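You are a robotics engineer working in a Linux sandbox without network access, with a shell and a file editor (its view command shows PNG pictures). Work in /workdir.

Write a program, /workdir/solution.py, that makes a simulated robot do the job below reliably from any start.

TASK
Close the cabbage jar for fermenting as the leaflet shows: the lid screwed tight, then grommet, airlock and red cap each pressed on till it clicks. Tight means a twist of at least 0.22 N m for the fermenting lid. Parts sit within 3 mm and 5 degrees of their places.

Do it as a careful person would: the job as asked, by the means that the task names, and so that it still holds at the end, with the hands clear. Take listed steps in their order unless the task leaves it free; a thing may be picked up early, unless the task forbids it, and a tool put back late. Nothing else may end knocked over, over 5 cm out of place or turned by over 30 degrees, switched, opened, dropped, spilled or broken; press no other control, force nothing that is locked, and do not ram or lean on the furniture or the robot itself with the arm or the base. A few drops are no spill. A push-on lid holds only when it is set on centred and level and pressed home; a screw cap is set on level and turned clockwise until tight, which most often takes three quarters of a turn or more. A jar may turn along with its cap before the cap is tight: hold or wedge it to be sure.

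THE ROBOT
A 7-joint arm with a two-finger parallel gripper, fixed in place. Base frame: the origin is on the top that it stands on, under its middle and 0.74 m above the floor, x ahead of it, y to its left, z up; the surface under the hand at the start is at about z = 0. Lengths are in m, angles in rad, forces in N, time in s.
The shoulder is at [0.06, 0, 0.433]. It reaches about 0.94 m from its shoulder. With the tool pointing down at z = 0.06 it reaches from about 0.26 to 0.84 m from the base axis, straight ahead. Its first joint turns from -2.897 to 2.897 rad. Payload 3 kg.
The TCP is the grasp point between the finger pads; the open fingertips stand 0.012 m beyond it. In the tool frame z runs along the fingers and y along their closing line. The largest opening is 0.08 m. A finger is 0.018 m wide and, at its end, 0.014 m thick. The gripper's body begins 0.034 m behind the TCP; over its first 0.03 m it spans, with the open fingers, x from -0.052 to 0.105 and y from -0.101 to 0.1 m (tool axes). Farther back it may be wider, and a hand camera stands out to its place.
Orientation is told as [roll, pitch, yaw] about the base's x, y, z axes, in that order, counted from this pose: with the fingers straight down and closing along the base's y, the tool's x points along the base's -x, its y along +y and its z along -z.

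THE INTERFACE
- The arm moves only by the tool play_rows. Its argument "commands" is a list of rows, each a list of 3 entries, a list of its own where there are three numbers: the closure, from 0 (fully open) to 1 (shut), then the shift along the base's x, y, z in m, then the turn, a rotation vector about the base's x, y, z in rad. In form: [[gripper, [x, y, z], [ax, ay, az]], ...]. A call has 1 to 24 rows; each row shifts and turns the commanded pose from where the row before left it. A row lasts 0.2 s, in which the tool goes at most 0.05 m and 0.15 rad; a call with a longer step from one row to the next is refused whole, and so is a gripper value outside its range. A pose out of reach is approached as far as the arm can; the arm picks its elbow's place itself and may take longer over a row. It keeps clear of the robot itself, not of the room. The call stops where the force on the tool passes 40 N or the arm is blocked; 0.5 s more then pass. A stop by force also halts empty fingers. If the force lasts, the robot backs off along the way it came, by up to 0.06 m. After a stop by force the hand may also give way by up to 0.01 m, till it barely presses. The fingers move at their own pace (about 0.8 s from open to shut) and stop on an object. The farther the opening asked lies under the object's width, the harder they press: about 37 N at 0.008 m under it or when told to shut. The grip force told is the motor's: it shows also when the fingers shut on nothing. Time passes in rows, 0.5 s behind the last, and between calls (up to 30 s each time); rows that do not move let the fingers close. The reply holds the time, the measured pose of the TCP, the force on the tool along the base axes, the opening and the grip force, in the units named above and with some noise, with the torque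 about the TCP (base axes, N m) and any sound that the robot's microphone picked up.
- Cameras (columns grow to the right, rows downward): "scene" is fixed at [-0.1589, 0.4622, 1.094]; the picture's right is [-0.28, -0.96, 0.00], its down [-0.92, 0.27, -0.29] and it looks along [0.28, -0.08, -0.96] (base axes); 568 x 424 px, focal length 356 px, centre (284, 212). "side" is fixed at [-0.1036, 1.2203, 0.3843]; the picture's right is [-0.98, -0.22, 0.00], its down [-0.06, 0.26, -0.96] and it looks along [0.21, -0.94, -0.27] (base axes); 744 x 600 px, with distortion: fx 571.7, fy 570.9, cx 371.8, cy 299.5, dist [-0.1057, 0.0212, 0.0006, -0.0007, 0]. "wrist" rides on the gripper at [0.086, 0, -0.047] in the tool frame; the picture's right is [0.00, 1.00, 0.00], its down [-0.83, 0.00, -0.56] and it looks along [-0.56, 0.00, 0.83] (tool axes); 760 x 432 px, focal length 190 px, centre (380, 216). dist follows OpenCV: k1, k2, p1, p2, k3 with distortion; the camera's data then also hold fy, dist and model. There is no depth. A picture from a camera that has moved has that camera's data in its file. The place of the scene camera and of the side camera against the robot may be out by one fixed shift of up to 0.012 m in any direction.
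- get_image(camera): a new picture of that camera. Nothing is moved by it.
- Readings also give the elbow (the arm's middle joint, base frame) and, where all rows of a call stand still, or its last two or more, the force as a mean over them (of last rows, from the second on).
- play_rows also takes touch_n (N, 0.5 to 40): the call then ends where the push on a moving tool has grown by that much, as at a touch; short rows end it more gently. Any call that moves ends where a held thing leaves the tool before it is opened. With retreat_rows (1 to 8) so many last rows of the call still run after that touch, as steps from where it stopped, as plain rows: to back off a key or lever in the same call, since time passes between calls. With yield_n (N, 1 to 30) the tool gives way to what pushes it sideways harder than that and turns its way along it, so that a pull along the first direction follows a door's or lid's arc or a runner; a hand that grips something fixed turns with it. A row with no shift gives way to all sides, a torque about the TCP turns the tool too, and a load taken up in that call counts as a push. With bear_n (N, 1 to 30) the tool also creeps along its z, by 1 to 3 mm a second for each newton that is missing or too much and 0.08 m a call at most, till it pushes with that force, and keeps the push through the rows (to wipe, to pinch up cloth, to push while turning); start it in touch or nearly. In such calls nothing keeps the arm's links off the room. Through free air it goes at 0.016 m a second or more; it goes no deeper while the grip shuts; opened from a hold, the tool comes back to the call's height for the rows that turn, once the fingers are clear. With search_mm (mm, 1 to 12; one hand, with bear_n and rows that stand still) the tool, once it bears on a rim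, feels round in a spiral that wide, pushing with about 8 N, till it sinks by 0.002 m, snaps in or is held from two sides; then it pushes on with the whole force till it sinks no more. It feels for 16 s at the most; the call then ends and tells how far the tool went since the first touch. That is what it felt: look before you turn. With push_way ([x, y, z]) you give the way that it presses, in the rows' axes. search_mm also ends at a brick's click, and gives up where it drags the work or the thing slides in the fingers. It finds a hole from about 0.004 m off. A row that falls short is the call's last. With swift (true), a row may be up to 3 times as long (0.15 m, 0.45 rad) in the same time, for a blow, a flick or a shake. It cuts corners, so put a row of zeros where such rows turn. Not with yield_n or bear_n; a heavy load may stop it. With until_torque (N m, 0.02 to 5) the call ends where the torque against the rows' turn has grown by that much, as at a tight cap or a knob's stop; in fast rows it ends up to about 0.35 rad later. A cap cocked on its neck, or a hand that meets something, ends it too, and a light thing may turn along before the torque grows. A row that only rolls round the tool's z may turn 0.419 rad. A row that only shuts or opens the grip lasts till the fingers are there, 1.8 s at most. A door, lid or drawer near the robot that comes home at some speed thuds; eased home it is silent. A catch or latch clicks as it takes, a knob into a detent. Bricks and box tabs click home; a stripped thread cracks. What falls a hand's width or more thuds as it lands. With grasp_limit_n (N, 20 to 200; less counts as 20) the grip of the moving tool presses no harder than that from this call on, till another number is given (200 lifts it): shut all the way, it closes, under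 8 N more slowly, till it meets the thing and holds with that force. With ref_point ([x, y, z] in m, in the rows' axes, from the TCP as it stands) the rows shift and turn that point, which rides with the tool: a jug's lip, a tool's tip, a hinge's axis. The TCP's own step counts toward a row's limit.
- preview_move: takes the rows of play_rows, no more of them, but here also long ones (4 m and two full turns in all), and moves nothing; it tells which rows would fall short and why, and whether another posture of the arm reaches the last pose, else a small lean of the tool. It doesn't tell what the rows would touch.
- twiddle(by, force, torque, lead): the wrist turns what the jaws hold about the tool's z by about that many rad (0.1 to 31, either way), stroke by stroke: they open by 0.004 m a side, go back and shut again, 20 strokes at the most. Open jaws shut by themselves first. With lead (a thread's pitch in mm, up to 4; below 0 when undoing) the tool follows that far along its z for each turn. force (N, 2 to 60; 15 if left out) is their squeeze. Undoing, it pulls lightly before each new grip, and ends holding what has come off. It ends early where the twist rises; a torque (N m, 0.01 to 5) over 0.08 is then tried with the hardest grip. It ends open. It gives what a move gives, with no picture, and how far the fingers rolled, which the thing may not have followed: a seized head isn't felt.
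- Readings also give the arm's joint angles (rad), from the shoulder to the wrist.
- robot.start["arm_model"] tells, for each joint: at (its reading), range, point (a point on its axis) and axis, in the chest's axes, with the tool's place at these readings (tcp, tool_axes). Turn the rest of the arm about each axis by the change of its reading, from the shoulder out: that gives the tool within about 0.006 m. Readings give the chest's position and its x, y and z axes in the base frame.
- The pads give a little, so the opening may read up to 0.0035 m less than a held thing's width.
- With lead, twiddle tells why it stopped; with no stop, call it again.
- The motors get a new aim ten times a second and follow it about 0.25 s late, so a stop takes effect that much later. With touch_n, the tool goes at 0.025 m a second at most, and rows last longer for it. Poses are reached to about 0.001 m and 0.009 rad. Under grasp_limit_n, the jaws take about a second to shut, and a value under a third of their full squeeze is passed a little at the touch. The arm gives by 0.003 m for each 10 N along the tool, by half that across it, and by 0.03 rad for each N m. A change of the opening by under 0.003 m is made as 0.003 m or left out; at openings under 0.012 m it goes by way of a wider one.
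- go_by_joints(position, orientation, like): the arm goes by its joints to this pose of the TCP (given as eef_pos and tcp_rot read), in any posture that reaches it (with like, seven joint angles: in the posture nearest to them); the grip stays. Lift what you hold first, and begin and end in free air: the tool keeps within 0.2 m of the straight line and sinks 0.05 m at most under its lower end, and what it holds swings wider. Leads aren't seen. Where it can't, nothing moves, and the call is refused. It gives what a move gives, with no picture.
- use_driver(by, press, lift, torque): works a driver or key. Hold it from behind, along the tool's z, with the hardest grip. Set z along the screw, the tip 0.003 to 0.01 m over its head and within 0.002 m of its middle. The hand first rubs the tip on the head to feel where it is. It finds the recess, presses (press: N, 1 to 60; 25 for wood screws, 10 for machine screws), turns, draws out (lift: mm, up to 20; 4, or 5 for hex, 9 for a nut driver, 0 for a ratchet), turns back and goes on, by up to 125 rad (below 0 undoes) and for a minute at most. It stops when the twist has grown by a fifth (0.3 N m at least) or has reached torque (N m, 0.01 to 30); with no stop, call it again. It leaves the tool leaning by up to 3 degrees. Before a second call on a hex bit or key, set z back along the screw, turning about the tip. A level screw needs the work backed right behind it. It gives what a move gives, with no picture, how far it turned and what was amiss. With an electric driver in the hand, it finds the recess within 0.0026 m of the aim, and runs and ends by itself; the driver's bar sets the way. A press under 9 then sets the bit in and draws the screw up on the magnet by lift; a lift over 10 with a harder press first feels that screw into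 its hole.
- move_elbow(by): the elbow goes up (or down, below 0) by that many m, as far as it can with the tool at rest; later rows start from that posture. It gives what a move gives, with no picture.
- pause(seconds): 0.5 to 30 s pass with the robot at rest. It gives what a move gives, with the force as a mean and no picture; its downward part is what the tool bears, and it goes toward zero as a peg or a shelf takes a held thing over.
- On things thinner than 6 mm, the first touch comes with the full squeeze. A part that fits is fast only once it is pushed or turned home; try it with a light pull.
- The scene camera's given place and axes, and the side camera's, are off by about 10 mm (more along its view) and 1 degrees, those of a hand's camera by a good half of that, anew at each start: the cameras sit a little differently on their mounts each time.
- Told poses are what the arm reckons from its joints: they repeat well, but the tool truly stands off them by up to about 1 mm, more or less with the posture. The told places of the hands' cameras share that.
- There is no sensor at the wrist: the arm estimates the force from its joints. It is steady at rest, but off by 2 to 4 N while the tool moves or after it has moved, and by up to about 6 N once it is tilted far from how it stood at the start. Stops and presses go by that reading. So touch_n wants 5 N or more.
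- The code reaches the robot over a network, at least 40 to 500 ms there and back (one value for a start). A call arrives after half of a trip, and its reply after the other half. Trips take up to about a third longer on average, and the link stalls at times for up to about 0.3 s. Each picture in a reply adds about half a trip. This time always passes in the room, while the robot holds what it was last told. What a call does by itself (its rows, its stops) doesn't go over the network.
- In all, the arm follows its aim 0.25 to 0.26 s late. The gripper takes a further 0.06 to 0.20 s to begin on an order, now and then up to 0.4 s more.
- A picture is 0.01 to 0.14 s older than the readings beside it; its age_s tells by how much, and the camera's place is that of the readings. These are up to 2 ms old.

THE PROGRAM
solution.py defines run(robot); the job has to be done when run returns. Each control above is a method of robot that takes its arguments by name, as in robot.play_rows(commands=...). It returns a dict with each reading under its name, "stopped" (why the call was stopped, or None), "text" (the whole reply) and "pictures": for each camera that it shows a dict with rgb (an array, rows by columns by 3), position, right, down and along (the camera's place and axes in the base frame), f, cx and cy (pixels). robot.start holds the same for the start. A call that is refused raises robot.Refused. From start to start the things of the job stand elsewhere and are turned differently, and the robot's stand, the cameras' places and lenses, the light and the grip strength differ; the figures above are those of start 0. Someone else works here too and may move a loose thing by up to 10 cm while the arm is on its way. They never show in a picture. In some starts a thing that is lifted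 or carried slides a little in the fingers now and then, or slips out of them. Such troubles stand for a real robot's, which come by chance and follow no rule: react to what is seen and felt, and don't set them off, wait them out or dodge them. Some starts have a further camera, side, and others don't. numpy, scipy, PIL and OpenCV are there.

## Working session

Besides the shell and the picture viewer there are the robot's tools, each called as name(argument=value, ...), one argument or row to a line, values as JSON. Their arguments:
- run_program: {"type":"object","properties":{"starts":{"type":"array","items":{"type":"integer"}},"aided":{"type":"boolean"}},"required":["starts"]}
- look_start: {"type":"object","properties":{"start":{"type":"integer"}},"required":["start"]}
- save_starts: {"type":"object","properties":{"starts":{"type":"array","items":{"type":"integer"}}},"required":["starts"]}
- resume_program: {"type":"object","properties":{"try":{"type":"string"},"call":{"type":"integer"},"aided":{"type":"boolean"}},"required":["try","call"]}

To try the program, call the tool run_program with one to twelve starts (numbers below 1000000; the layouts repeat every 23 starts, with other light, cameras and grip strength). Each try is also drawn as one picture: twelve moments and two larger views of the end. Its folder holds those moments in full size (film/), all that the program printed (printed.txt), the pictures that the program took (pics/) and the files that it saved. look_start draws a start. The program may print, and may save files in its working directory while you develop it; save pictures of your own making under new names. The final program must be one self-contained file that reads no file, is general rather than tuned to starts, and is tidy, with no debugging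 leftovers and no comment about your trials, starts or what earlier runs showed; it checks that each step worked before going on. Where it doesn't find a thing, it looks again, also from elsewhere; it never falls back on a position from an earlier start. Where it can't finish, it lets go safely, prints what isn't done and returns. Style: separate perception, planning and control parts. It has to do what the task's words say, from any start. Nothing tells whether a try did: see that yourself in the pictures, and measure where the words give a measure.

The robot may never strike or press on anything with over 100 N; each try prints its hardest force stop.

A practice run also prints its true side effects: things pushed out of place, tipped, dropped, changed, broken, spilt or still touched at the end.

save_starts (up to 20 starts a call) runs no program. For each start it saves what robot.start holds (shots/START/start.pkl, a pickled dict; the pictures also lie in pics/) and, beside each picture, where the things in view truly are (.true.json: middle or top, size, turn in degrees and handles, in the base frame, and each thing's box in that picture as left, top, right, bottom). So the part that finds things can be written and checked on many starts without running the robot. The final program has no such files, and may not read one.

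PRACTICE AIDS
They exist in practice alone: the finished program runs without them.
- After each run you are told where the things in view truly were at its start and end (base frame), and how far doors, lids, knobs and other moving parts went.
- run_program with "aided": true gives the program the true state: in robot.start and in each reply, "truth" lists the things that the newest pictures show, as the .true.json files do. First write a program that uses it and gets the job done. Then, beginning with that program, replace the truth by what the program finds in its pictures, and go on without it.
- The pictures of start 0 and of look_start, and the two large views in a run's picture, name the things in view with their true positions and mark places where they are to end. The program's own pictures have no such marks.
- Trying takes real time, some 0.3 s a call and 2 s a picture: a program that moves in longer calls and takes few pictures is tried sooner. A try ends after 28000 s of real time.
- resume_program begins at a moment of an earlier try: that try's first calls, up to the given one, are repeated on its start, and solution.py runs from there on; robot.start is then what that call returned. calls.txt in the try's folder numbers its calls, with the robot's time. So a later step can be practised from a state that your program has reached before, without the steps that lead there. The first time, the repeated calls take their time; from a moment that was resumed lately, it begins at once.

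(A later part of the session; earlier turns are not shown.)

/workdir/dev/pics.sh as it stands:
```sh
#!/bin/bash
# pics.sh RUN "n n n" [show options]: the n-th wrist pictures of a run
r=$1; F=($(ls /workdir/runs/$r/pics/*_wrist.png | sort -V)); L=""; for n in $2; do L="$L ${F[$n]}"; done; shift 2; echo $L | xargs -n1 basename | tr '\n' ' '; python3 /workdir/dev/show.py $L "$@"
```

run_program(
  starts=[21,0,1,2,3,4],
  aided=true,
)

```text
start 21: the program ran to its end; ended at 568 s after 396 calls; force stops 0; side effects: kraut grommet is still touched; picture: runs/026_start21/film.png
truly, at the start (base frame, m): cabbage jar middle [0.12, 0.424, 0.075], turned 45.0 degrees; cabbage follower middle [0.34, 0.545, 0.023], turned 152.0 degrees; stoneware weight middle [0.107, 0.779, 0.014], turned -63.0 degrees; jar gasket middle [0.338, 0.778, 0.018], turned -74.0 degrees; airlock bell middle [0.369, 0.012, 0.018], turned -138.0 degrees; fermenting lid middle [0.37, 0.26, 0.019], turned -90.0 degrees; lid grommet middle [0.268, 0.109, 0.009], turned -78.0 degrees; airlock body middle [0.278, 0.399, 0.018], turned 73.0 degrees; airlock cap middle [0.343, 0.128, 0.006], turned 89.0 degrees; airlock block middle [0.21, 0.24, 0.012], turned -90.0 degrees
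truly, at the end (base frame, m): cabbage jar middle [0.12, 0.424, 0.075], turned 45.0 degrees; cabbage follower middle [0.12, 0.424, 0.115], turned -33.0 degrees; stoneware weight middle [0.119, 0.424, 0.111], turned 104.0 degrees; jar gasket middle [0.119, 0.425, 0.132], turned 77.0 degrees; airlock bell middle [0.369, 0.012, 0.018], turned -138.0 degrees; fermenting lid middle [0.12, 0.424, 0.153], turned 0.0 degrees; lid grommet middle [0.108, 0.389, 0.366], turned -36.0 degrees; airlock body middle [0.278, 0.399, 0.018], turned 73.0 degrees; airlock cap middle [0.343, 0.128, 0.006], turned 89.0 degrees; airlock block middle [0.21, 0.24, 0.012], turned -90.0 degrees
ilt 0/0 w 0.0230 ff 8.1
  pic 59 fit lid  conf 0.44 moved [-0.6 -0.   0. ] err [-1.3  0.1 -0.4] tilt 0/0 w 0.0230 ff 8.1
  pic 60 fit grommet HELD conf 0.56 moved [ 0.4 -0.2  0.4] err [-0.6  0.2 -0.6] tilt 0/0 w 0.0230 ff 7.9
  pic 60 fit lid  conf 0.45 moved [ 0.5 -0.   0. ] err [-0.8  0.1 -0.4] tilt 0/0 w 0.0230 ff 7.9
   stop t 523.4 [0.1196, 0.4285, 0.1947] [-1.0, -2.3, 4.8] stopped in row 4: the force on the tool changed by as much as was aske
grommet: it caught on an edge; looking again
set_on_jar grommet t 526.2 [0.1186 0.4285 0.2439]
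  pic 61 fit grommet HELD conf 0.59 moved [-0.2  0.  -0. ] err [-1.   0.3 -1.2] tilt 1/0 w 0.0230 ff 7.8
  pic 61 fit lid  conf 0.47 moved [-0.1 -0.1  0. ] err [-0.9  0.  -0.4] tilt 0/0 w 0.0230 ff 7.8
  pic 62 fit grommet HELD conf 0.61 moved [ 0.1 -0.1  0.3] err [-0.6  0.4 -0.4] tilt 1/0 w 0.0230 ff 7.8
  pic 62 fit lid  conf 0.46 moved [0.1 0.1 0. ] err [-0.8  0.1 -0.4] tilt 0/0 w 0.0230 ff 7.8
   stop t 537.3 [0.1196, 0.4287, 0.1939] [0.5, -0.8, 3.0] stopped in row 4: the force on the tool changed by as much as was aske
grommet: it caught on an edge; looking again
set_on_jar grommet t 540.0 [0.1199 0.4287 0.2434]
  pic 63 fit grommet HELD conf 0.59 moved [-0.2 -0.2  0.2] err [-0.9  1.1 -1.6] tilt 1/1 w 0.0230 ff 7.8
  pic 63 fit lid  conf 0.47 moved [-0.4  0.   0. ] err [-1.1  0.1 -0.4] tilt 0/0 w 0.0230 ff 7.8
  pic 64 fit grommet HELD conf 0.62 moved [ 0.1 -0.2  0.4] err [-0.7  0.  -1.1] tilt 0/1 w 0.0230 ff 7.4
  pic 64 fit lid  conf 0.45 moved [0.1 0.1 0. ] err [-1.   0.1 -0.4] tilt 0/0 w 0.0230 ff 7.4
   stop t 547.8 [0.1193, 0.4282, 0.194] [-0.3, -1.8, 1.2] stopped in row 4: the force on the tool changed by as much as was aske
grommet: it caught on an edge; looking again
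set_on_jar grommet t 550.4 [0.1192 0.4282 0.2437]
  pic 65 fit grommet HELD conf 0.58 moved [-0.3  0.1 -0.4] err [-1.   0.2 -1.2] tilt 0/1 w 0.0230 ff 7.5
  pic 65 fit lid  conf 0.48 moved [-0.1 -0.2  0. ] err [-1.1 -0.1 -0.4] tilt 0/0 w 0.0230 ff 7.5
  pic 66 fit grommet HELD conf 0.58 moved [ 0.3 -0.2  0.4] err [-1.1 -0.3 -0.9] tilt 0/1 w 0.0230 ff 7.2
  pic 66 fit lid  conf 0.43 moved [0.3 0.1 0. ] err [-0.8  0.  -0.4] tilt 0/0 w 0.0230 ff 7.2
   stop t 561.5 [0.1192, 0.4287, 0.1937] [-0.4, -0.9, 0.7] stopped in row 4: the force on the tool changed by as much as was aske
grommet: it caught on an edge; looking again
Stopped: the grommet did not get to its place. Not done: grommet, airlock, bell, cap.
withdraw t 564.2 [0.119  0.4281 0.2439]

start 0: the program ran to its end; ended at 521 s after 351 calls; force stops 0; side effects: kraut grommet is still touched; picture: runs/026_start0/film.png
truly, at the start (base frame, m): cabbage jar middle [0.301, 0.401, 0.075], turned 179.0 degrees; cabbage follower middle [0.205, 0.611, 0.023], turned 84.0 degrees; stoneware weight middle [-0.009, 0.607, 0.014], turned -89.0 degrees; jar gasket middle [0.4, 0.6, 0.018], turned -111.0 degrees; airlock bell middle [0.295, -0.019, 0.018], turned 96.0 degrees; fermenting lid middle [0.376, 0.231, 0.019], turned -98.0 degrees; lid grommet middle [0.155, 0.397, 0.009], turned -143.0 degrees; airlock body middle [0.192, -0.027, 0.018], turned 5.0 degrees; airlock cap middle [0.155, 0.293, 0.006], turned -43.0 degrees; sauerkraut leaflet middle [0.585, 0.156, 0.133], turned -87.0 degrees; airlock block middle [0.21, 0.14, 0.012], turned -90.0 degrees
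truly, at the end (base frame, m): cabbage jar middle [0.3, 0.402, 0.075], turned 178.0 degrees; cabbage follower middle [0.301, 0.402, 0.115], turned -16.0 degrees; stoneware weight middle [0.301, 0.402, 0.111], turned -100.0 degrees; jar gasket middle [0.301, 0.401, 0.132], turned -79.0 degrees; airlock bell middle [0.295, -0.019, 0.018], turned 96.0 degrees; fermenting lid middle [0.3, 0.402, 0.153], turned -8.0 degrees; lid grommet middle [0.242, 0.322, 0.37], turned -60.0 degrees; airlock body middle [0.192, -0.027, 0.018], turned 5.0 degrees; airlock cap middle [0.155, 0.293, 0.006], turned -43.0 degrees; airlock block middle [0.21, 0.14, 0.012], turned -90.0 degrees
rr [ 0.2  0.5 -0.8] tilt 0/1 w 0.0228 ff 9.4
  pic 47 fit lid  conf 0.50 moved [0.5 1.2 0. ] err [ 0.8  0.5 -0.4] tilt 0/0 w 0.0228 ff 9.4
  pic 48 fit grommet HELD conf 0.61 moved [0.2 0.2 0.7] err [0.4 0.9 0.3] tilt 0/1 w 0.0228 ff 9.6
  pic 48 fit lid  conf 0.52 moved [0.  0.1 0. ] err [ 0.8  0.5 -0.4] tilt 0/0 w 0.0228 ff 9.6
   stop t 458.6 [0.3055, 0.4065, 0.1913] [0.9, 0.2, 0.2] stopped in row 4: the force on the tool changed by as much as was aske
grommet: it caught on an edge; looking again
set_on_jar grommet t 461.3 [0.3056 0.4066 0.2413]
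  pic 49 fit grommet HELD conf 0.68 moved [-1.   1.3  0.5] err [ 0.1 -0.9 -0. ] tilt 0/1 w 0.0228 ff 9.1
  pic 49 fit lid  conf 0.56 moved [-0.5 -1.3  0. ] err [ 0.3 -0.8 -0.4] tilt 0/0 w 0.0228 ff 9.1
  pic 50 fit grommet HELD conf 0.68 moved [0.5 0.2 0.1] err [ 0.2 -0.3  0.2] tilt 0/1 w 0.0228 ff 9.1
  pic 50 fit lid  conf 0.55 moved [0.1 0.1 0. ] err [ 0.3 -0.7 -0.4] tilt 0/0 w 0.0228 ff 9.1
   stop t 475.3 [0.303, 0.4023, 0.1915] [0.6, 0.6, 0.3] stopped in row 4: the force on the tool changed by as much as was aske
grommet: it caught on an edge; looking again
set_on_jar grommet t 477.9 [0.3034 0.4027 0.2415]
  pic 51 fit grommet HELD conf 0.64 moved [-0.8  1.   0.2] err [1.1 0.8 0.4] tilt 0/1 w 0.0228 ff 9.4
  pic 51 fit lid  conf 0.50 moved [0.4 1.1 0. ] err [ 0.7  0.4 -0.4] tilt 0/0 w 0.0228 ff 9.4
  pic 52 fit grommet HELD conf 0.63 moved [ 0.1  0.7 -0.2] err [ 1.1  0.8 -0.4] tilt 0/1 w 0.0228 ff 10.1
  pic 52 fit lid  conf 0.54 moved [-0.   0.1  0. ] err [ 0.7  0.5 -0.4] tilt 0/0 w 0.0228 ff 10.1
   stop t 495.1 [0.3063, 0.4062, 0.1915] [0.2, -1.2, 0.1] stopped in row 4: the force on the tool changed by as much as was aske
grommet: it caught on an edge; looking again
set_on_jar grommet t 497.7 [0.3053 0.406  0.2412]
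  pic 53 fit grommet HELD conf 0.68 moved [-0.9  1.1  0.2] err [-0.3 -1.6  0.1] tilt 0/1 w 0.0228 ff 9.1
  pic 53 fit lid  conf 0.51 moved [-0.4 -1.4  0. ] err [ 0.2 -0.9 -0.4] tilt 0/0 w 0.0228 ff 9.1
  pic 54 fit grommet HELD conf 0.69 moved [-0.   0.3 -0.1] err [-0.1 -1.3  0.2] tilt 0/1 w 0.0228 ff 9.4
  pic 54 fit lid  conf 0.54 moved [0.2 0.1 0. ] err [ 0.4 -0.8 -0.4] tilt 0/0 w 0.0228 ff 9.4
   stop t 514.2 [0.3035, 0.4032, 0.1915] [0.9, -1.8, 0.5] stopped in row 4: the force on the tool changed by as much as was aske
grommet: it caught on an edge; looking again
Stopped: the grommet did not get to its place. Not done: grommet, airlock, bell, cap.
withdraw t 516.8 [0.3037 0.4025 0.2415]

start 1: the program ran to its end; ended at 644 s after 407 calls; force stops 1, the hardest at 40 N; side effects: kraut lock is still touched; picture: runs/026_start1/film.png
truly, at the start (base frame, m): cabbage jar middle [0.384, 0.254, 0.075], turned 30.0 degrees; cabbage follower middle [0.68, 0.282, 0.023], turned -153.0 degrees; stoneware weight middle [0.711, 0.521, 0.014], turned -83.0 degrees; jar gasket middle [0.768, 0.095, 0.018], turned -128.0 degrees; airlock bell middle [0.329, -0.219, 0.018], turned -61.0 degrees; fermenting lid middle [0.497, -0.05, 0.019], turned -173.0 degrees; lid grommet middle [0.3, -0.158, 0.009], turned 38.0 degrees; airlock body middle [0.575, 0.158, 0.018], turned -15.0 degrees; airlock cap middle [0.427, -0.173, 0.006], turned -139.0 degrees; sauerkraut leaflet middle [0.516, -0.338, 0.133], turned -137.0 degrees; airlock block middle [0.318, 0.021, 0.012], turned -135.0 degrees
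truly, at the end (base frame, m): cabbage jar middle [0.383, 0.255, 0.075], turned 31.0 degrees; cabbage follower middle [0.383, 0.254, 0.115], turned 88.0 degrees; stoneware weight middle [0.384, 0.255, 0.111], turned -33.0 degrees; jar gasket middle [0.383, 0.255, 0.132], turned 15.0 degrees; airlock bell middle [0.329, -0.219, 0.018], turned -61.0 degrees; fermenting lid middle [0.383, 0.255, 0.153], turned 129.0 degrees; lid grommet middle [0.383, 0.255, 0.171], turned 108.0 degrees; airlock body middle [0.353, 0.236, 0.379], turned 117.0 degrees; airlock cap middle [0.427, -0.173, 0.006], turned -139.0 degrees; airlock block middle [0.318, 0.021, 0.012], turned -135.0 degrees
changed by as much as was aske
   HEARD snap t 566.0
   stop t 567.0 [0.3844, 0.2558, 0.1923] [-1.2, -0.4, 0.9] stopped in row 2: the force on the tool passed its limit at 40 N (the 
take airlock t 567.0 [0.3844 0.2558 0.1923]
  pic 54 fit airlock  conf 0.71 moved [-2.2 -0.6  0. ] err [-0.8  0.8 -0.2] tilt 90/90 w 0.0559 ff 0.1
  pic 55 fit airlock  conf 0.62 moved [-0.8 -0.   0. ] err [-1.6  0.8 -0.2] tilt 90/90 w 0.0559 ff 0.2
  pic 56 fit airlock HELD conf 0.62 moved [0.2 0.3 0. ] err [-1.4  1.1 -0.2] tilt 90/90 w 0.0353 ff 17.4
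set_on_jar airlock t 598.4 [0.5992 0.1521 0.0898]
  pic 57 fit airlock HELD conf 0.83 moved [ 1.2  1.2 -0.9] err [ 1.2 -0.1 -1.8] tilt 3/1 w 0.0353 ff 17.2
  pic 57 fit lid+grommet  conf 0.00 moved [0. 0. 0.] err [ 0.6  0.2 -0.4] tilt 0/0 w 0.0353 ff 17.2
airlock: the jar is not where it was; looking again
set_on_jar airlock t 611.8 [0.3846 0.2567 0.3168]
  pic 58 fit airlock HELD conf 0.85 moved [-0.  -0.2  0.1] err [ 1.1  0.3 -2. ] tilt 0/3 w 0.0353 ff 17.8
  pic 58 fit lid+grommet  conf 0.00 moved [0. 0. 0.] err [ 0.6  0.2 -0.4] tilt 0/0 w 0.0353 ff 17.8
airlock: the jar is not where it was; looking again
set_on_jar airlock t 617.0 [0.3841 0.2567 0.3181]
  pic 59 fit airlock HELD conf 0.84 moved [ 0.1 -0.1  0. ] err [ 1.3  0.2 -2.2] tilt 0/4 w 0.0353 ff 17.7
  pic 59 fit lid+grommet  conf 0.00 moved [0. 0. 0.] err [ 0.6  0.2 -0.4] tilt 0/0 w 0.0353 ff 17.7
airlock: the jar is not where it was; looking again
set_on_jar airlock t 622.3 [0.385  0.2567 0.3175]
  pic 60 fit airlock HELD conf 0.81 moved [-0.3 -0.   0.1] err [ 0.8 -0.  -2.3] tilt 0/4 w 0.0353 ff 17.5
  pic 60 fit lid+grommet  conf 0.00 moved [0. 0. 0.] err [ 0.6  0.2 -0.4] tilt 0/0 w 0.0353 ff 17.5
airlock: the jar is not where it was; looking again
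set_on_jar airlock t 627.5 [0.3848 0.257  0.3179]
  pic 61 fit airlock HELD conf 0.82 moved [0.2 0.1 0. ] err [ 1.1 -0.3 -2. ] tilt 0/4 w 0.0353 ff 17.6
  pic 61 fit lid+grommet  conf 0.00 moved [0. 0. 0.] err [ 0.6  0.2 -0.4] tilt 0/0 w 0.0353 ff 17.6
airlock: the jar is not where it was; looking again
set_on_jar airlock t 632.9 [0.3847 0.257  0.3178]
  pic 62 fit airlock HELD conf 0.84 moved [ 0.2 -0.1  0. ] err [ 0.9 -0.1 -2. ] tilt 0/4 w 0.0353 ff 17.5
  pic 62 fit lid+grommet  conf 0.00 moved [0. 0. 0.] err [ 0.6  0.2 -0.4] tilt 0/0 w 0.0353 ff 17.5
airlock: the jar is not where it was; looking again
Stopped: the airlock did not get to its place. Not done: airlock, bell, cap.
withdraw t 638.1 [0.3842 0.2566 0.3179]

start 2: the program ran to its end; ended at 672 s after 489 calls; force stops 1, the hardest at 40 N; side effects: none; picture: runs/026_start2/film.png
truly, at the start (base frame, m): cabbage jar middle [0.416, -0.09, 0.075], turned 156.0 degrees; cabbage follower middle [0.578, 0.126, 0.023], turned 92.0 degrees; stoneware weight middle [0.196, 0.075, 0.014], turned -142.0 degrees; jar gasket middle [0.34, 0.185, 0.018], turned -61.0 degrees; airlock bell middle [0.699, -0.471, 0.018], turned 60.0 degrees; fermenting lid middle [0.714, -0.143, 0.019], turned -30.0 degrees; lid grommet middle [0.67, -0.371, 0.009], turned 143.0 degrees; airlock body middle [0.829, -0.305, 0.018], turned -45.0 degrees; airlock cap middle [0.621, -0.052, 0.006], turned -153.0 degrees; gasket rest middle [0.34, 0.185, 0.008], turned -61.0 degrees; airlock block middle [0.615, -0.247, 0.012], turned -45.0 degrees
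truly, at the end (base frame, m): cabbage jar middle [0.415, -0.09, 0.075], turned 154.0 degrees; cabbage follower middle [0.415, -0.088, 0.115], turned -119.0 degrees; stoneware weight middle [0.416, -0.088, 0.111], turned 33.0 degrees; jar gasket middle [0.415, -0.09, 0.132], turned -163.0 degrees; airlock bell middle [0.699, -0.471, 0.018], turned 60.0 degrees; fermenting lid middle [0.415, -0.09, 0.153], turned -122.0 degrees; lid grommet middle [0.67, -0.371, 0.009], turned 143.0 degrees; airlock body middle [0.829, -0.305, 0.018], turned -45.0 degrees; airlock cap middle [0.621, -0.052, 0.006], turned -153.0 degrees
conf 0.56 moved [-0.2  1.   0. ] err [0.8 2.  0. ] tilt 0/0 w 0.0378 ff 36.1
  pic 50 fit lid HELD conf 0.63 moved [-0.3 -0.3  0.2] err [ 1.7  0.7 -0.9] tilt 0/0 w 0.0378 ff 35.8
  pic 50 fit jar  conf 0.55 moved [-0.2 -0.3  0. ] err [0.6 1.7 0. ] tilt 0/0 w 0.0378 ff 35.8
   stop t 358.4 [0.4157, -0.0896, 0.1768] [0.5, -3.3, -0.9] stopped in row 9: the force on the tool changed by as much as was aske
let_go t 358.4 [ 0.4157 -0.0896  0.1768]
inspect lid t 361.8 [ 0.4156 -0.0882  0.2092]
  pic 52 fit jar  conf 0.61 moved [ 1.3 -0.1  0. ] err [2.  1.6 0. ] tilt 0/0 w 0.0797 ff 0.0
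  pic 52 fit lid  conf 0.58 moved [-1.3 -0.8 -0.9] err [ 0.7  0.7 -1.3] tilt 0/0 w 0.0797 ff 0.0
screw_lid t 377.2 [ 0.4162 -0.0879  0.2368]
   stop t 388.0 [0.4165, -0.0895, 0.1743] [-1.4, 0.4, 1.8] stopped in row 9: the force on the tool changed by as much as was aske
   stop t 414.6 [0.4164, -0.0895, 0.1719] [-0.2, 0.1, 1.0] stopped in row 5: the force on the tool changed by as much as was aske
   stop t 441.4 [0.4166, -0.0889, 0.1696] [-0.5, -0.7, 2.3] stopped in row 4: the force on the tool changed by as much as was aske
   stop t 450.6 [0.4175, -0.0893, 0.1683] [0.0, 0.6, 0.6] stopped in row 3: the torque grew by the amount asked; the commanded p
   stop t 462.6 [0.4168, -0.0885, 0.1682] [-1.2, 0.1, 0.8] stopped in row 4: the force on the tool changed by as much as was aske
   stop t 465.2 [0.4177, -0.0895, 0.1682] [-0.8, 1.3, 2.6] stopped in row 3: the force on the tool passed its limit at 40 N (the 
lid: the turn was stopped (stopped in row 3: the force on the tool passed its limit at 40 N (the readings are from after the stop); the commanded pose is now the measured one); looking again
find_again lid t 470.7 [ 0.4177 -0.0895  0.217 ]
  find lid None
  find lid None
lid: it is not in sight; looking again
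find_again lid t 507.7 [0.0739 0.4134 0.4704]
  find lid None
  find lid None
lid: it is not in sight; looking again
find_again lid t 539.2 [ 0.0734 -0.4134  0.4702]
  find lid None
  find lid None
lid: it is not in sight; looking again
find_again lid t 571.5 [0.0735 0.4133 0.4697]
  find lid None
  find lid None
lid: it is not in sight; looking again
find_again lid t 606.9 [ 0.0719 -0.4136  0.4699]
  find lid None
  find lid None
lid: it is not in sight; looking again
find_again lid t 640.1 [0.0715 0.4138 0.4704]
  find lid None
  find lid None
Stopped: the lid did not get to its place. Not done: lid, grommet, airlock, bell, cap.
withdraw t 667.9 [ 0.0728 -0.4131  0.4199]

start 3: the program ran to its end; ended at 683 s after 446 calls; force stops 0; side effects: kraut lock is still touched; picture: runs/026_start3/film.png
truly, at the start (base frame, m): cabbage jar middle [0.681, 0.118, 0.075], turned -72.0 degrees; cabbage follower middle [0.537, 0.405, 0.023], turned 116.0 degrees; stoneware weight middle [0.715, 0.531, 0.014], turned 38.0 degrees; jar gasket middle [0.774, 0.381, 0.018], turned -140.0 degrees; airlock bell middle [0.459, 0.191, 0.018], turned -114.0 degrees; fermenting lid middle [0.49, 0.021, 0.019], turned -134.0 degrees; lid grommet middle [0.446, 0.319, 0.009], turned -89.0 degrees; airlock body middle [0.195, 0.122, 0.018], turned -79.0 degrees; airlock cap middle [0.358, -0.115, 0.006], turned 122.0 degrees; airlock block middle [0.318, 0.092, 0.012], turned -135.0 degrees; sauerkraut leaflet middle [0.503, -0.266, 0.133], turned -138.0 degrees
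truly, at the end (base frame, m): cabbage jar middle [0.682, 0.118, 0.075], turned -72.0 degrees; cabbage follower middle [0.682, 0.119, 0.115], turned -113.0 degrees; stoneware weight middle [0.682, 0.118, 0.111], turned 88.0 degrees; jar gasket middle [0.681, 0.12, 0.132], turned 2.0 degrees; airlock bell middle [0.459, 0.191, 0.018], turned -114.0 degrees; fermenting lid middle [0.682, 0.118, 0.153], turned 6.0 degrees; lid grommet middle [0.682, 0.118, 0.171], turned 149.0 degrees; airlock body middle [0.42, 0.075, 0.378], turned -80.0 degrees; airlock cap middle [0.358, -0.115, 0.006], turned 122.0 degrees; airlock block middle [0.318, 0.092, 0.012], turned -135.0 degrees
was ask
let_go t 588.0 [0.435  0.3191 0.0338]
find_again airlock t 592.7 [0.4348 0.3188 0.1039]
  find airlock (array([0.423, 0.322, 0.018]), 'err [-0.3 -0.1 -0.2] tilt 90/90')
take airlock t 609.6 [0.4207 0.3204 0.2201]
  pic 61 fit airlock  conf 0.73 moved [-0.6  0.9  0. ] err [-0.9  0.8 -0.2] tilt 90/90 w 0.0555 ff 0.1
  pic 62 fit airlock  conf 0.68 moved [-0.2  0.7  0. ] err [-1.1  1.5 -0.2] tilt 90/90 w 0.0555 ff 0.1
  pic 63 fit airlock HELD conf 0.65 moved [ 0.2 -0.1  0. ] err [-1.1  0.4 -0.2] tilt 90/90 w 0.0345 ff 18.0
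set_on_jar airlock t 631.0 [0.4359 0.3006 0.0904]
  pic 64 fit airlock HELD conf 0.84 moved [-0.8 -0.2 -0.4] err [-0.8 -0.1 -1.6] tilt 1/0 w 0.0344 ff 17.9
  pic 64 fit lid+grommet  conf 0.00 moved [0. 0. 0.] err [-1.2  0.3 -0.4] tilt 0/0 w 0.0344 ff 17.9
airlock: the jar is not where it was; looking again
set_on_jar airlock t 643.5 [0.6812 0.1167 0.3179]
  pic 65 fit airlock HELD conf 0.80 moved [-0.6 -0.7 -0. ] err [-0.4 -0.5 -1.8] tilt 0/1 w 0.0344 ff 18.1
  pic 65 fit lid+grommet  conf 0.00 moved [0. 0. 0.] err [-1.2  0.3 -0.4] tilt 0/0 w 0.0344 ff 18.1
airlock: the jar is not where it was; looking again
set_on_jar airlock t 655.6 [0.6813 0.1213 0.3184]
  pic 66 fit airlock HELD conf 0.80 moved [-0.   0.1  0.1] err [-0.1 -0.  -1.3] tilt 0/1 w 0.0344 ff 17.3
  pic 66 fit lid+grommet  conf 0.00 moved [0. 0. 0.] err [-1.2  0.3 -0.4] tilt 0/0 w 0.0344 ff 17.3
airlock: the jar is not where it was; looking again
set_on_jar airlock t 660.8 [0.6811 0.1218 0.3186]
  pic 67 fit airlock HELD conf 0.80 moved [ 0.  -0.1 -0.2] err [ 0.3 -0.8 -1.8] tilt 0/1 w 0.0344 ff 18.2
  pic 67 fit lid+grommet  conf 0.00 moved [0. 0. 0.] err [-1.2  0.3 -0.4] tilt 0/0 w 0.0344 ff 18.2
airlock: the jar is not where it was; looking again
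set_on_jar airlock t 665.9 [0.681  0.1216 0.3188]
  pic 68 fit airlock HELD conf 0.83 moved [-0.2 -0.6 -1.6] err [ 0.1 -0.6 -3.2] tilt 2/1 w 0.0344 ff 18.0
  pic 68 fit lid+grommet  conf 0.00 moved [0. 0. 0.] err [-1.2  0.3 -0.4] tilt 0/0 w 0.0344 ff 18.0
airlock: the jar is not where it was; looking again
set_on_jar airlock t 671.1 [0.6808 0.1218 0.3185]
  pic 69 fit airlock HELD conf 0.78 moved [-0.   0.1 -0.2] err [-0.6 -0.8 -2.7] tilt 0/3 w 0.0344 ff 18.1
  pic 69 fit lid+grommet  conf 0.00 moved [0. 0. 0.] err [-1.2  0.3 -0.4] tilt 0/0 w 0.0344 ff 18.1
airlock: the jar is not where it was; looking again
Stopped: the airlock did not get to its place. Not done: airlock, bell, cap.
withdraw t 676.2 [0.6817 0.1226 0.3204]

start 4: the program ran to its end; ended at 688 s after 411 calls; force stops 0; side effects: none; picture: runs/026_start4/film.png
truly, at the start (base frame, m): cabbage jar middle [0.424, 0.144, 0.075], turned 98.0 degrees; cabbage follower middle [0.197, 0.18, 0.023], turned -114.0 degrees; stoneware weight middle [0.251, 0.387, 0.014], turned -7.0 degrees; jar gasket middle [0.473, 0.382, 0.018], turned -70.0 degrees; airlock bell middle [0.223, -0.32, 0.018], turned 30.0 degrees; fermenting lid middle [0.407, -0.058, 0.019], turned 52.0 degrees; lid grommet middle [0.368, -0.192, 0.009], turned -51.0 degrees; airlock body middle [0.21, 0.044, 0.018], turned -62.0 degrees; airlock cap middle [0.286, -0.247, 0.006], turned 24.0 degrees; airlock block middle [0.26, -0.11, 0.012], turned -90.0 degrees; sauerkraut leaflet middle [0.644, -0.053, 0.133], turned -89.0 degrees
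truly, at the end (base frame, m): cabbage jar middle [0.424, 0.144, 0.075], turned 98.0 degrees; cabbage follower middle [0.424, 0.145, 0.115], turned 157.0 degrees; stoneware weight middle [0.424, 0.144, 0.111], turned 43.0 degrees; jar gasket middle [0.424, 0.144, 0.132], turned -129.0 degrees; airlock bell middle [0.223, -0.32, 0.018], turned 30.0 degrees; fermenting lid middle [0.424, 0.144, 0.159], turned -157.0 degrees; lid grommet middle [0.368, -0.192, 0.009], turned -51.0 degrees; airlock body middle [0.21, 0.044, 0.018], turned -62.0 degrees; airlock cap middle [0.286, -0.247, 0.006], turned 24.0 degrees
  0.   0.1] err [-0.4  1.  -0.3] tilt 0/0 w 0.0055 ff 37.2
  pic 37 fit jar  conf 0.36 moved [-0.2 -0.   0. ] err [-0.4  1.2  0. ] tilt 0/0 w 0.0055 ff 37.2
   stop t 349.1 [0.4839, 0.1113, 0.1622] [-1.1, 0.4, 2.4] stopped in row 14: the force on the tool changed by as much as was ask
let_go t 350.2 [0.4838 0.1113 0.1648]
inspect gasket t 353.4 [0.4833 0.1113 0.1901]
  pic 39 fit jar  conf 0.44 moved [-0.4 -0.4  0. ] err [-0.8  0.8  0. ] tilt 0/0 w 0.0798 ff 0.1
  pic 39 fit gasket  conf 0.74 moved [ 0.5  0.1 -0.3] err [-0.3  0.9 -0. ] tilt 1/0 w 0.0798 ff 0.1
take lid t 366.6 [0.4231 0.1452 0.2098]
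  pic 40 fit lid  conf 0.53 moved [-0.6  0.5  0. ] err [-0.5  0.6 -0.4] tilt 0/0 w 0.0577 ff 0.1
  pic 41 fit lid  conf 0.49 moved [-0.1 -0.1  0. ] err [-0.6  0.6 -0.4] tilt 0/0 w 0.0577 ff 0.1
  pic 42 fit lid HELD conf 0.50 moved [-0.6  0.1  0. ] err [-0.3  0.7 -0.4] tilt 0/0 w 0.0377 ff 36.3
set_on_jar lid t 394.7 [ 0.4061 -0.0577  0.1069]
  pic 43 fit lid HELD conf 0.58 moved [-0.3  1.  -0.3] err [-0.6  0.6 -0.9] tilt 1/0 w 0.0375 ff 37.0
  pic 43 fit jar  conf 0.63 moved [ 0.4 -0.1  0. ] err [-0.4  0.7  0. ] tilt 0/0 w 0.0375 ff 37.0
  pic 44 fit lid HELD conf 0.59 moved [-0.1 -0.3  0.1] err [-0.5  0.1 -0.6] tilt 1/0 w 0.0375 ff 36.9
  pic 44 fit jar  conf 0.74 moved [ 0.1 -0.1  0. ] err [-0.4  0.6  0. ] tilt 0/0 w 0.0375 ff 36.9
   stop t 415.9 [0.4231, 0.1438, 0.1773] [0.4, -1.1, 1.6] stopped in row 9: the force on the tool changed by as much as was aske
let_go t 415.9 [0.4231 0.1438 0.1773]
inspect lid t 419.5 [0.4228 0.1439 0.2094]
  pic 46 fit jar  conf 0.00 moved [2.2 0.8 0. ] err [1.8 1.4 0. ] tilt 0/0 w 0.0800 ff 0.1
lid: the jar is not where it was; looking again
find_again lid t 435.7 [0.4232 0.1447 0.2872]
  find lid None
  find lid None
lid: it is not in sight; looking again
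find_again lid t 479.3 [ 0.0729 -0.4129  0.4695]
  find lid None
  find lid None
lid: it is not in sight; looking again
find_again lid t 523.9 [0.0728 0.4137 0.4701]
  find lid None
  find lid None
lid: it is not in sight; looking again
find_again lid t 564.2 [ 0.0729 -0.4136  0.4705]
  find lid None
  find lid None
lid: it is not in sight; looking again
find_again lid t 603.6 [0.0732 0.4135 0.4699]
  find lid None
  find lid None
lid: it is not in sight; looking again
find_again lid t 643.5 [ 0.0728 -0.4132  0.4705]
  find lid None
  find lid None
Stopped: the lid did not get to its place. Not done: lid, grommet, airlock, bell, cap.
withdraw t 682.8 [0.0732 0.4139 0.42  ]
```

```bash
cd /workdir; grep -n -A14 "set_on_jar grommet" runs/025_start21/printed.txt | cut -c1-170 | head -40; echo ------; for s in 1 3; do grep -A22 "set_on_jar grommet" runs/026_start$s/printed.txt | cut -c1-170 | head -24; echo; done; grep -A8 -m1 "set_on_jar grommet" runs/026_start21/printed.txt | cut -c1-170
```

```text
75:set_on_jar grommet t 407.1 [0.2689 0.1104 0.0945]
76-  pic 43 fit grommet HELD conf 0.50 moved [ 0.1  0.6 -0.8] err [-0.8 -0.4 -0.8] tilt 1/0 w 0.0194 ff 2.9
77-  pic 43 fit lid  conf 0.50 moved [-0.8  0.4  0. ] err [-0.3  0.1 -0.4] tilt 0/0 w 0.0194 ff 2.9
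78-  pic 44 fit grommet HELD conf 0.61 moved [0.3 0.2 0.2] err [-1.2  0.1 -0.2] tilt 0/1 w 0.0230 ff 6.9
79-  pic 44 fit lid  conf 0.47 moved [-0.2  0.1  0. ] err [-0.6  0.3 -0.4] tilt 0/0 w 0.0230 ff 6.9
80-   stop t 421.6 [0.119, 0.4254, 0.1871] [-0.8, -1.5, 1.0] stopped in row 11: the force on the tool changed by as much as was ask
81-let_go t 421.6 [0.119  0.4254 0.1871]
82-inspect grommet t 424.8 [0.1188 0.4251 0.217 ]
83-  pic 46 fit lid  conf 0.61 moved [-0.1  0.   0. ] err [-0.7  0.3 -0.4] tilt 0/0 w 0.0801 ff 0.1
84-  pic 46 fit grommet  conf 0.69 moved [-0.3  0.2 -0.2] err [-1.2  0.  -0.3] tilt 1/0 w 0.0801 ff 0.1
85-press_home grommet t 433.8 [0.1183 0.4238 0.2404]
86-   posture off [-0.2  -0.    0.2   0.   -0.01 -0.    0.01]
87-   stop t 447.2 [0.1178, 0.424, 0.1935] [1.2, -1.2, 0.4] stopped in row 8: the force on the tool changed by as much as was aske
88-   HEARD snap t 453.8
89-   stop t 454.8 [0.1181, 0.4249, 0.1922] [0.7, -0.3, 0.9] stopped in row 2: the force on the tool changed by as much as was aske
------
set_on_jar grommet t 514.2 [ 0.3025 -0.1572  0.0935]
  pic 50 fit grommet HELD conf 0.57 moved [ 1.8  0.9 -1.6] err [ 1.8  1.6 -1.5] tilt 1/1 w 0.0199 ff 2.5
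  pic 50 fit lid  conf 0.52 moved [-0.5  0.7  0. ] err [ 0.9  0.3 -0.4] tilt 0/0 w 0.0199 ff 2.5
  pic 51 fit grommet HELD conf 0.52 moved [ 0.3 -0.8 -0.1] err [ 1.6  1.1 -1.7] tilt 2/0 w 0.0229 ff 11.1
  pic 51 fit lid  conf 0.49 moved [-0.2 -0.2  0. ] err [ 0.7  0.1 -0.4] tilt 0/0 w 0.0229 ff 11.1
   stop t 534.8 [0.3844, 0.2558, 0.1861] [0.4, -0.3, 1.1] stopped in row 11: the force on the tool changed by as much as was ask
let_go t 534.8 [0.3844 0.2558 0.1861]
inspect grommet t 537.9 [0.3841 0.2557 0.2162]
  pic 53 fit lid  conf 0.64 moved [-0.1  0.1  0. ] err [ 0.6  0.2 -0.4] tilt 0/0 w 0.0800 ff 0.0
  pic 53 fit grommet  conf 0.66 moved [-0.8 -0.4  0.7] err [0.3 0.8 0.6] tilt 0/0 w 0.0800 ff 0.0
press_home grommet t 547.7 [0.3838 0.2553 0.2408]
   stop t 559.1 [0.3833, 0.255, 0.1934] [-0.7, 0.7, 0.5] stopped in row 7: the force on the tool changed by as much as was aske
   HEARD snap t 566.0
   stop t 567.0 [0.3844, 0.2558, 0.1923] [-1.2, -0.4, 0.9] stopped in row 2: the force on the tool passed its limit at 40 N (the 
take airlock t 567.0 [0.3844 0.2558 0.1923]
  pic 54 fit airlock  conf 0.71 moved [-2.2 -0.6  0. ] err [-0.8  0.8 -0.2] tilt 90/90 w 0.0559 ff 0.1
  pic 55 fit airlock  conf 0.62 moved [-0.8 -0.   0. ] err [-1.6  0.8 -0.2] tilt 90/90 w 0.0559 ff 0.2
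  pic 56 fit airlock HELD conf 0.62 moved [0.2 0.3 0. ] err [-1.4  1.1 -0.2] tilt 90/90 w 0.0353 ff 17.4
set_on_jar airlock t 598.4 [0.5992 0.1521 0.0898]
  pic 57 fit airlock HELD conf 0.83 moved [ 1.2  1.2 -0.9] err [ 1.2 -0.1 -1.8] tilt 3/1 w 0.0353 ff 17.2
  pic 57 fit lid+grommet  conf 0.00 moved [0. 0. 0.] err [ 0.6  0.2 -0.4] tilt 0/0 w 0.0353 ff 17.2
airlock: the jar is not where it was; looking again
set_on_jar airlock t 611.8 [0.3846 0.2567 0.3168]

set_on_jar grommet t 492.2 [0.4452 0.3195 0.0918]
  pic 50 fit grommet HELD conf 0.63 moved [-0.5 -0.  -0.2] err [ 0.6  0.6 -0.8] tilt 1/1 w 0.0206 ff 2.9
  pic 50 fit lid  conf 0.59 moved [0.6 0.4 0. ] err [-0.6  0.3 -0.4] tilt 0/0 w 0.0206 ff 2.9
  pic 51 fit grommet HELD conf 0.78 moved [-1.2 -1.1  0.6] err [-0.4 -0.7 -0.3] tilt 1/1 w 0.0244 ff 12.8
  pic 51 fit lid  conf 0.60 moved [-0.4 -0.3  0. ] err [-1.1  0.  -0.4] tilt 0/0 w 0.0244 ff 12.8
   stop t 511.2 [0.6817, 0.1193, 0.1847] [-1.1, -2.2, 2.6] stopped in row 10: the force on the tool changed by as much as was ask
let_go t 511.2 [0.6817 0.1193 0.1847]
inspect grommet t 514.5 [0.6815 0.1193 0.2149]
  pic 53 fit lid  conf 0.70 moved [-0.1  0.2  0. ] err [-1.2  0.3 -0.4] tilt 0/0 w 0.0800 ff 0.0
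  pic 53 fit grommet  conf 0.70 moved [ 0.2  0.1 -0.1] err [-0.8 -0.6 -0.2] tilt 1/0 w 0.0800 ff 0.0
press_home grommet t 528.6 [0.6809 0.1178 0.2414]
   stop t 539.8 [0.681, 0.1187, 0.1933] [0.5, -0.6, 1.7] stopped in row 9: the force on the tool changed by as much as was aske
   HEARD snap t 546.5
take airlock t 548.4 [0.6801 0.1184 0.2116]
  pic 54 fit airlock  conf 0.79 moved [0.6 0.2 0. ] err [ 0.3 -0.8 -0.2] tilt 90/90 w 0.0724 ff 0.1
  pic 55 fit airlock  conf 0.86 moved [0.1 0.1 0. ] err [ 0.4 -0.8 -0.2] tilt 90/90 w 0.0724 ff 0.1
  pic 56 fit airlock HELD conf 0.77 moved [ 0.7 -0.9  0. ] err [ 0.1 -0.7 -0.2] tilt 90/90 w 0.0596 ff 18.7
set_down t 573.5 [0.2089 0.1145 0.104 ]
  pic 57 fit airlock HELD conf 0.67 moved [-0.   0.3 -0.8] err [ 0.5  0.  -1.1] tilt 90/90 w 0.0596 ff 19.3
   stop t 588.0 [0.435, 0.3191, 0.0338] [0.2, -1.7, 1.3] stopped in row 11: the force on the tool changed by as much as was ask
let_go t 588.0 [0.435  0.3191 0.0338]
find_again airlock t 592.7 [0.4348 0.3188 0.1039]
  find airlock (array([0.423, 0.322, 0.018]), 'err [-0.3 -0.1 -0.2] tilt 90/90')

set_on_jar grommet t 489.3 [0.2696 0.1106 0.0942]
  pic 55 fit grommet HELD conf 0.47 moved [-0.   0.9 -0.8] err [-1.6  0.3 -1.4] tilt 1/0 w 0.0194 ff 3.1
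  pic 55 fit lid  conf 0.46 moved [0.1 0.6 0. ] err [-0.6  0.  -0.4] tilt 0/0 w 0.0194 ff 3.1
  pic 56 fit grommet HELD conf 0.59 moved [ 0.6  0.1 -0.4] err [-1.   0.6 -1.1] tilt 0/0 w 0.0230 ff 7.5
  pic 56 fit lid  conf 0.45 moved [0.2 0.1 0. ] err [-0.4  0.1 -0.4] tilt 0/0 w 0.0230 ff 7.5
   stop t 502.3 [0.1197, 0.4287, 0.1952] [-0.1, -0.4, 1.8] stopped in row 3: the force on the tool changed by as much as was aske
grommet: it caught on an edge; looking again
set_on_jar grommet t 505.1 [0.1199 0.4294 0.244 ]
  pic 57 fit grommet HELD conf 0.58 moved [-0.3  0.3  0.3] err [-0.8  0.4 -1.5] tilt 0/0 w 0.0230 ff 7.8
```

```bash
cd /workdir && tail -25 runs/026_start21/calls.txt | cut -c1-260; ls runs/026_start21
```

```text
372 540.0 s play_rows
373 541.0 s go_by_joints
374 542.0 s play_rows
375 542.1 s get_image
376 543.9 s play_rows
377 544.9 s play_rows
378 545.0 s get_image
379 546.5 s play_rows
380 547.8 s play_rows
381 550.4 s play_rows
382 551.3 s go_by_joints
383 552.3 s play_rows
384 552.4 s get_image
385 554.2 s play_rows
386 555.2 s play_rows
387 555.3 s get_image
388 556.4 s play_rows
389 557.1 s play_rows
390 557.9 s play_rows
391 558.7 s play_rows
392 560.1 s play_rows
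393 561.5 s play_rows
394 564.2 s play_rows
395 566.4 s play_rows
396 568.2 s go_by_joints
calls.txt
film
film.png
pics
printed.txt
solution.py
state.pkl
```

```bash
cd /workdir && cat dev/truth.py | head -40; cat > solution.py <<'EOF'
import numpy as np
def run(robot):
    s=robot.start
    print(s['eef_pos'], s['tcp_rot'], s['gripper_width'])
    cl=1-0.021/0.08
    def show(r):
        o=robot.get_image(camera='wrist')
        T={t['name']:t for t in o['truth']}
        print(r['eef_pos'], r['contact_force'], r['gripper_width'], r['finger_force'], r['stopped'], [ (k[-7:], T[k].get('middle') or T[k].get('centre')) for k in T if 'grommet' in k or 'lid' in k])
    for i in range(18):
        r=robot.play_rows(commands=[[cl,[0,0,-0.001],[0,0,0]],[cl,[0,0,0],[0,0,0]],[cl,[0,0,0],[0,0,0]]])
        show(r)
        if r['contact_force'][2]>15: break
EOF
```

```text
NAMES={'cabbage jar':'jar','cabbage follower':'follower','stoneware weight':'weight','jar gasket':'gasket','airlock bell':'bell','fermenting lid':'lid','lid grommet':'grommet','airlock body':'airlock','airlock cap':'cap','sauerkraut leaflet':'leaflet','airlock block':'block','gasket rest':'rest'}
def true_things(L):
    out={}
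    for t in L:
        if t['name'] not in NAMES: continue
        n=NAMES[t['name']]; y=np.radians(t['yaw']); c=np.array(t['centre'])
        R=rotation(UP*y)
        if t['tilt']>60 and n=='airlock': R=R@rotation([0,np.pi/2,0])
        out[n]=Thing(n,pose(c-R[:,2]*t['size'][2]/2,R)); out[n].tilt=t['tilt']
    if 'gasket' in out and 'rest' not in out and out['gasket'].foot[2]<0.02: out['rest']=Thing('rest',shifted(out['gasket'].pose,[0,0,-0.016]))
    if 'leaflet' in out: out['wall']=Thing('wall',out['leaflet'].pose)
    return out
```

resume_program(
  try="runs/026_start21",
  call=392,
  aided=true,
)

```text
start 21: the program ran to its end; ended at 577 s after 26 calls; force stops 0; side effects: kraut lid is still touched; kraut grommet is still touched; picture: runs/027_start21/film.png
truly, at the start (base frame, m): cabbage jar middle [0.12, 0.424, 0.075], turned 45.0 degrees; cabbage follower middle [0.34, 0.545, 0.023], turned 152.0 degrees; stoneware weight middle [0.107, 0.779, 0.014], turned -63.0 degrees; jar gasket middle [0.338, 0.778, 0.018], turned -74.0 degrees; airlock bell middle [0.369, 0.012, 0.018], turned -138.0 degrees; fermenting lid middle [0.37, 0.26, 0.019], turned -90.0 degrees; lid grommet middle [0.268, 0.109, 0.009], turned -78.0 degrees; airlock body middle [0.278, 0.399, 0.018], turned 73.0 degrees; airlock cap middle [0.343, 0.128, 0.006], turned 89.0 degrees; airlock block middle [0.21, 0.24, 0.012], turned -90.0 degrees
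truly, at the end (base frame, m): cabbage jar middle [0.12, 0.424, 0.075], turned 45.0 degrees; cabbage follower middle [0.12, 0.424, 0.115], turned -33.0 degrees; stoneware weight middle [0.119, 0.424, 0.111], turned 104.0 degrees; jar gasket middle [0.119, 0.425, 0.132], turned 77.0 degrees; airlock bell middle [0.369, 0.012, 0.018], turned -138.0 degrees; fermenting lid middle [0.12, 0.424, 0.153], turned 0.0 degrees; lid grommet middle [0.119, 0.424, 0.173], turned -33.0 degrees; airlock body middle [0.278, 0.399, 0.018], turned 73.0 degrees; airlock cap middle [0.343, 0.128, 0.006], turned 89.0 degrees; airlock block middle [0.21, 0.24, 0.012], turned -90.0 degrees
[0.119, 0.4287, 0.194] [0.007, 0.438, 1.395] 0.023
[0.1192, 0.4286, 0.1937] [-0.2, -1.7, 2.6] 0.023 8.2 None [('ing lid', [0.12, 0.424, 0.153]), ('grommet', [0.119, 0.426, 0.18])]
[0.1195, 0.4283, 0.1936] [0.2, -3.0, 5.4] 0.023 8.0 None [('ing lid', [0.12, 0.424, 0.153]), ('grommet', [0.119, 0.425, 0.18])]
[0.1195, 0.4284, 0.1926] [2.0, -3.4, 4.9] 0.023 8.2 None [('ing lid', [0.12, 0.424, 0.153]), ('grommet', [0.119, 0.425, 0.179])]
[0.1196, 0.4283, 0.192] [2.6, -2.6, 5.7] 0.023 7.8 None [('ing lid', [0.12, 0.424, 0.153]), ('grommet', [0.119, 0.425, 0.179])]
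[0.1198, 0.4283, 0.1899] [3.9, -0.4, 2.4] 0.023 8.0 None [('ing lid', [0.12, 0.424, 0.153]), ('grommet', [0.119, 0.425, 0.177])]
[0.1197, 0.4281, 0.1889] [3.6, -0.6, 3.0] 0.023 8.0 None [('ing lid', [0.12, 0.424, 0.153]), ('grommet', [0.119, 0.425, 0.175])]
[0.1198, 0.428, 0.187] [2.1, -3.2, 3.1] 0.023 7.9 None [('ing lid', [0.12, 0.424, 0.153]), ('grommet', [0.119, 0.424, 0.174])]
[0.1198, 0.428, 0.1867] [2.1, -3.1, 2.6] 0.023 7.8 None [('ing lid', [0.12, 0.424, 0.153]), ('grommet', [0.119, 0.424, 0.173])]
[0.1198, 0.428, 0.1867] [0.8, -3.8, 5.1] 0.023 8.2 None [('ing lid', [0.12, 0.424, 0.153]), ('grommet', [0.119, 0.424, 0.173])]
[0.1198, 0.428, 0.1867] [1.8, -3.5, 7.6] 0.023 7.5 None [('ing lid', [0.12, 0.424, 0.153]), ('grommet', [0.119, 0.424, 0.173])]
[0.1198, 0.428, 0.1866] [0.6, -5.6, 11.4] 0.023 7.4 None [('ing lid', [0.12, 0.424, 0.153]), ('grommet', [0.119, 0.424, 0.173])]
[0.1198, 0.4281, 0.1866] [0.1, -7.2, 14.4] 0.023 7.7 None [('ing lid', [0.12, 0.424, 0.153]), ('grommet', [0.119, 0.424, 0.173])]
[0.1198, 0.4281, 0.1866] [0.1, -8.5, 17.8] 0.023 7.8 None [('ing lid', [0.12, 0.424, 0.153]), ('grommet', [0.119, 0.424, 0.173])]
```

```bash
cd /workdir && cat dev/show.py | head -30; dev/pics.sh 026_start1 "57" -s 1 && cp dev/v.png dev/v1.png; dev/pics.sh 026_start4 "45 46" -s 1 -n 1 && cp dev/v.png dev/v2.png; grep -A5 "set_on_jar airlock" runs/025_start21/printed.txt | cut -c1-150
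```

```text
import sys,pickle,numpy as np,cv2
def show(files,out='dev/v.png',crop=None,scale=1,cols=2):
    ims=[]
    for f in files:
        im=pickle.load(open(f,'rb'))['pic']['rgb'][:,:,::-1] if f.endswith('pkl') else cv2.imread(f)
        if crop: im=im[crop[1]:crop[3],crop[0]:crop[2]]
        im=cv2.resize(im,None,fx=scale,fy=scale,interpolation=cv2.INTER_CUBIC if scale>=1 else cv2.INTER_AREA)
        cv2.putText(im,f.split('/')[-1][:-4],(3,14),0,0.5,(0,255,255),1)
        ims.append(im)
    H=max(i.shape[0] for i in ims); W=max(i.shape[1] for i in ims)
    ims=[cv2.copyMakeBorder(i,0,H-i.shape[0],0,W-i.shape[1],cv2.BORDER_CONSTANT) for i in ims]
    while len(ims)%cols: ims.append(np.zeros_like(ims[0]))
    cv2.imwrite(out,np.vstack([np.hstack(ims[i:i+cols]) for i in range(0,len(ims),cols)]))
if __name__=='__main__':
    import argparse
    p=argparse.ArgumentParser(); p.add_argument('f',nargs='+'); p.add_argument('-c',default=None); p.add_argument('-s',type=float,default=1); p.add_argument('-n',type=int,default=2); p.add_argument('-o',default='dev/v.png')
    a=p.parse_args(); show(a.f,a.o,[int(x) for x in a.c.split(',')] if a.c else None,a.s,a.n)
427_wrist.png 271_wrist.png 275_wrist.png set_on_jar airlock t 475.7 [0.2856 0.4257 0.089 ]
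  pic 50 fit airlock HELD conf 0.59 moved [-1.  -0.9  0.4] err [-0.8 -0.7  0.1] tilt 0/0 w 0.0355 ff 18.2
  pic 50 fit lid+grommet  conf 0.78 moved [0.9 0.4 0. ] err [ 0.3  0.7 -0.4] tilt 0/0 w 0.0355 ff 18.2
  pic 51 fit airlock HELD conf 0.60 moved [-0.1  0.3  0.2] err [-0.5 -1.   0.8] tilt 2/0 w 0.0355 ff 18.6
  pic 51 fit lid+grommet  conf 0.76 moved [ 0.1 -0.2  0. ] err [ 0.3  0.5 -0.4] tilt 0/0 w 0.0355 ff 18.6
   stop t 497.9 [0.1193, 0.4266, 0.2305] [-1.8, -1.4, 5.4] stopped in row 9: the force on the tool changed by as much as was aske
```

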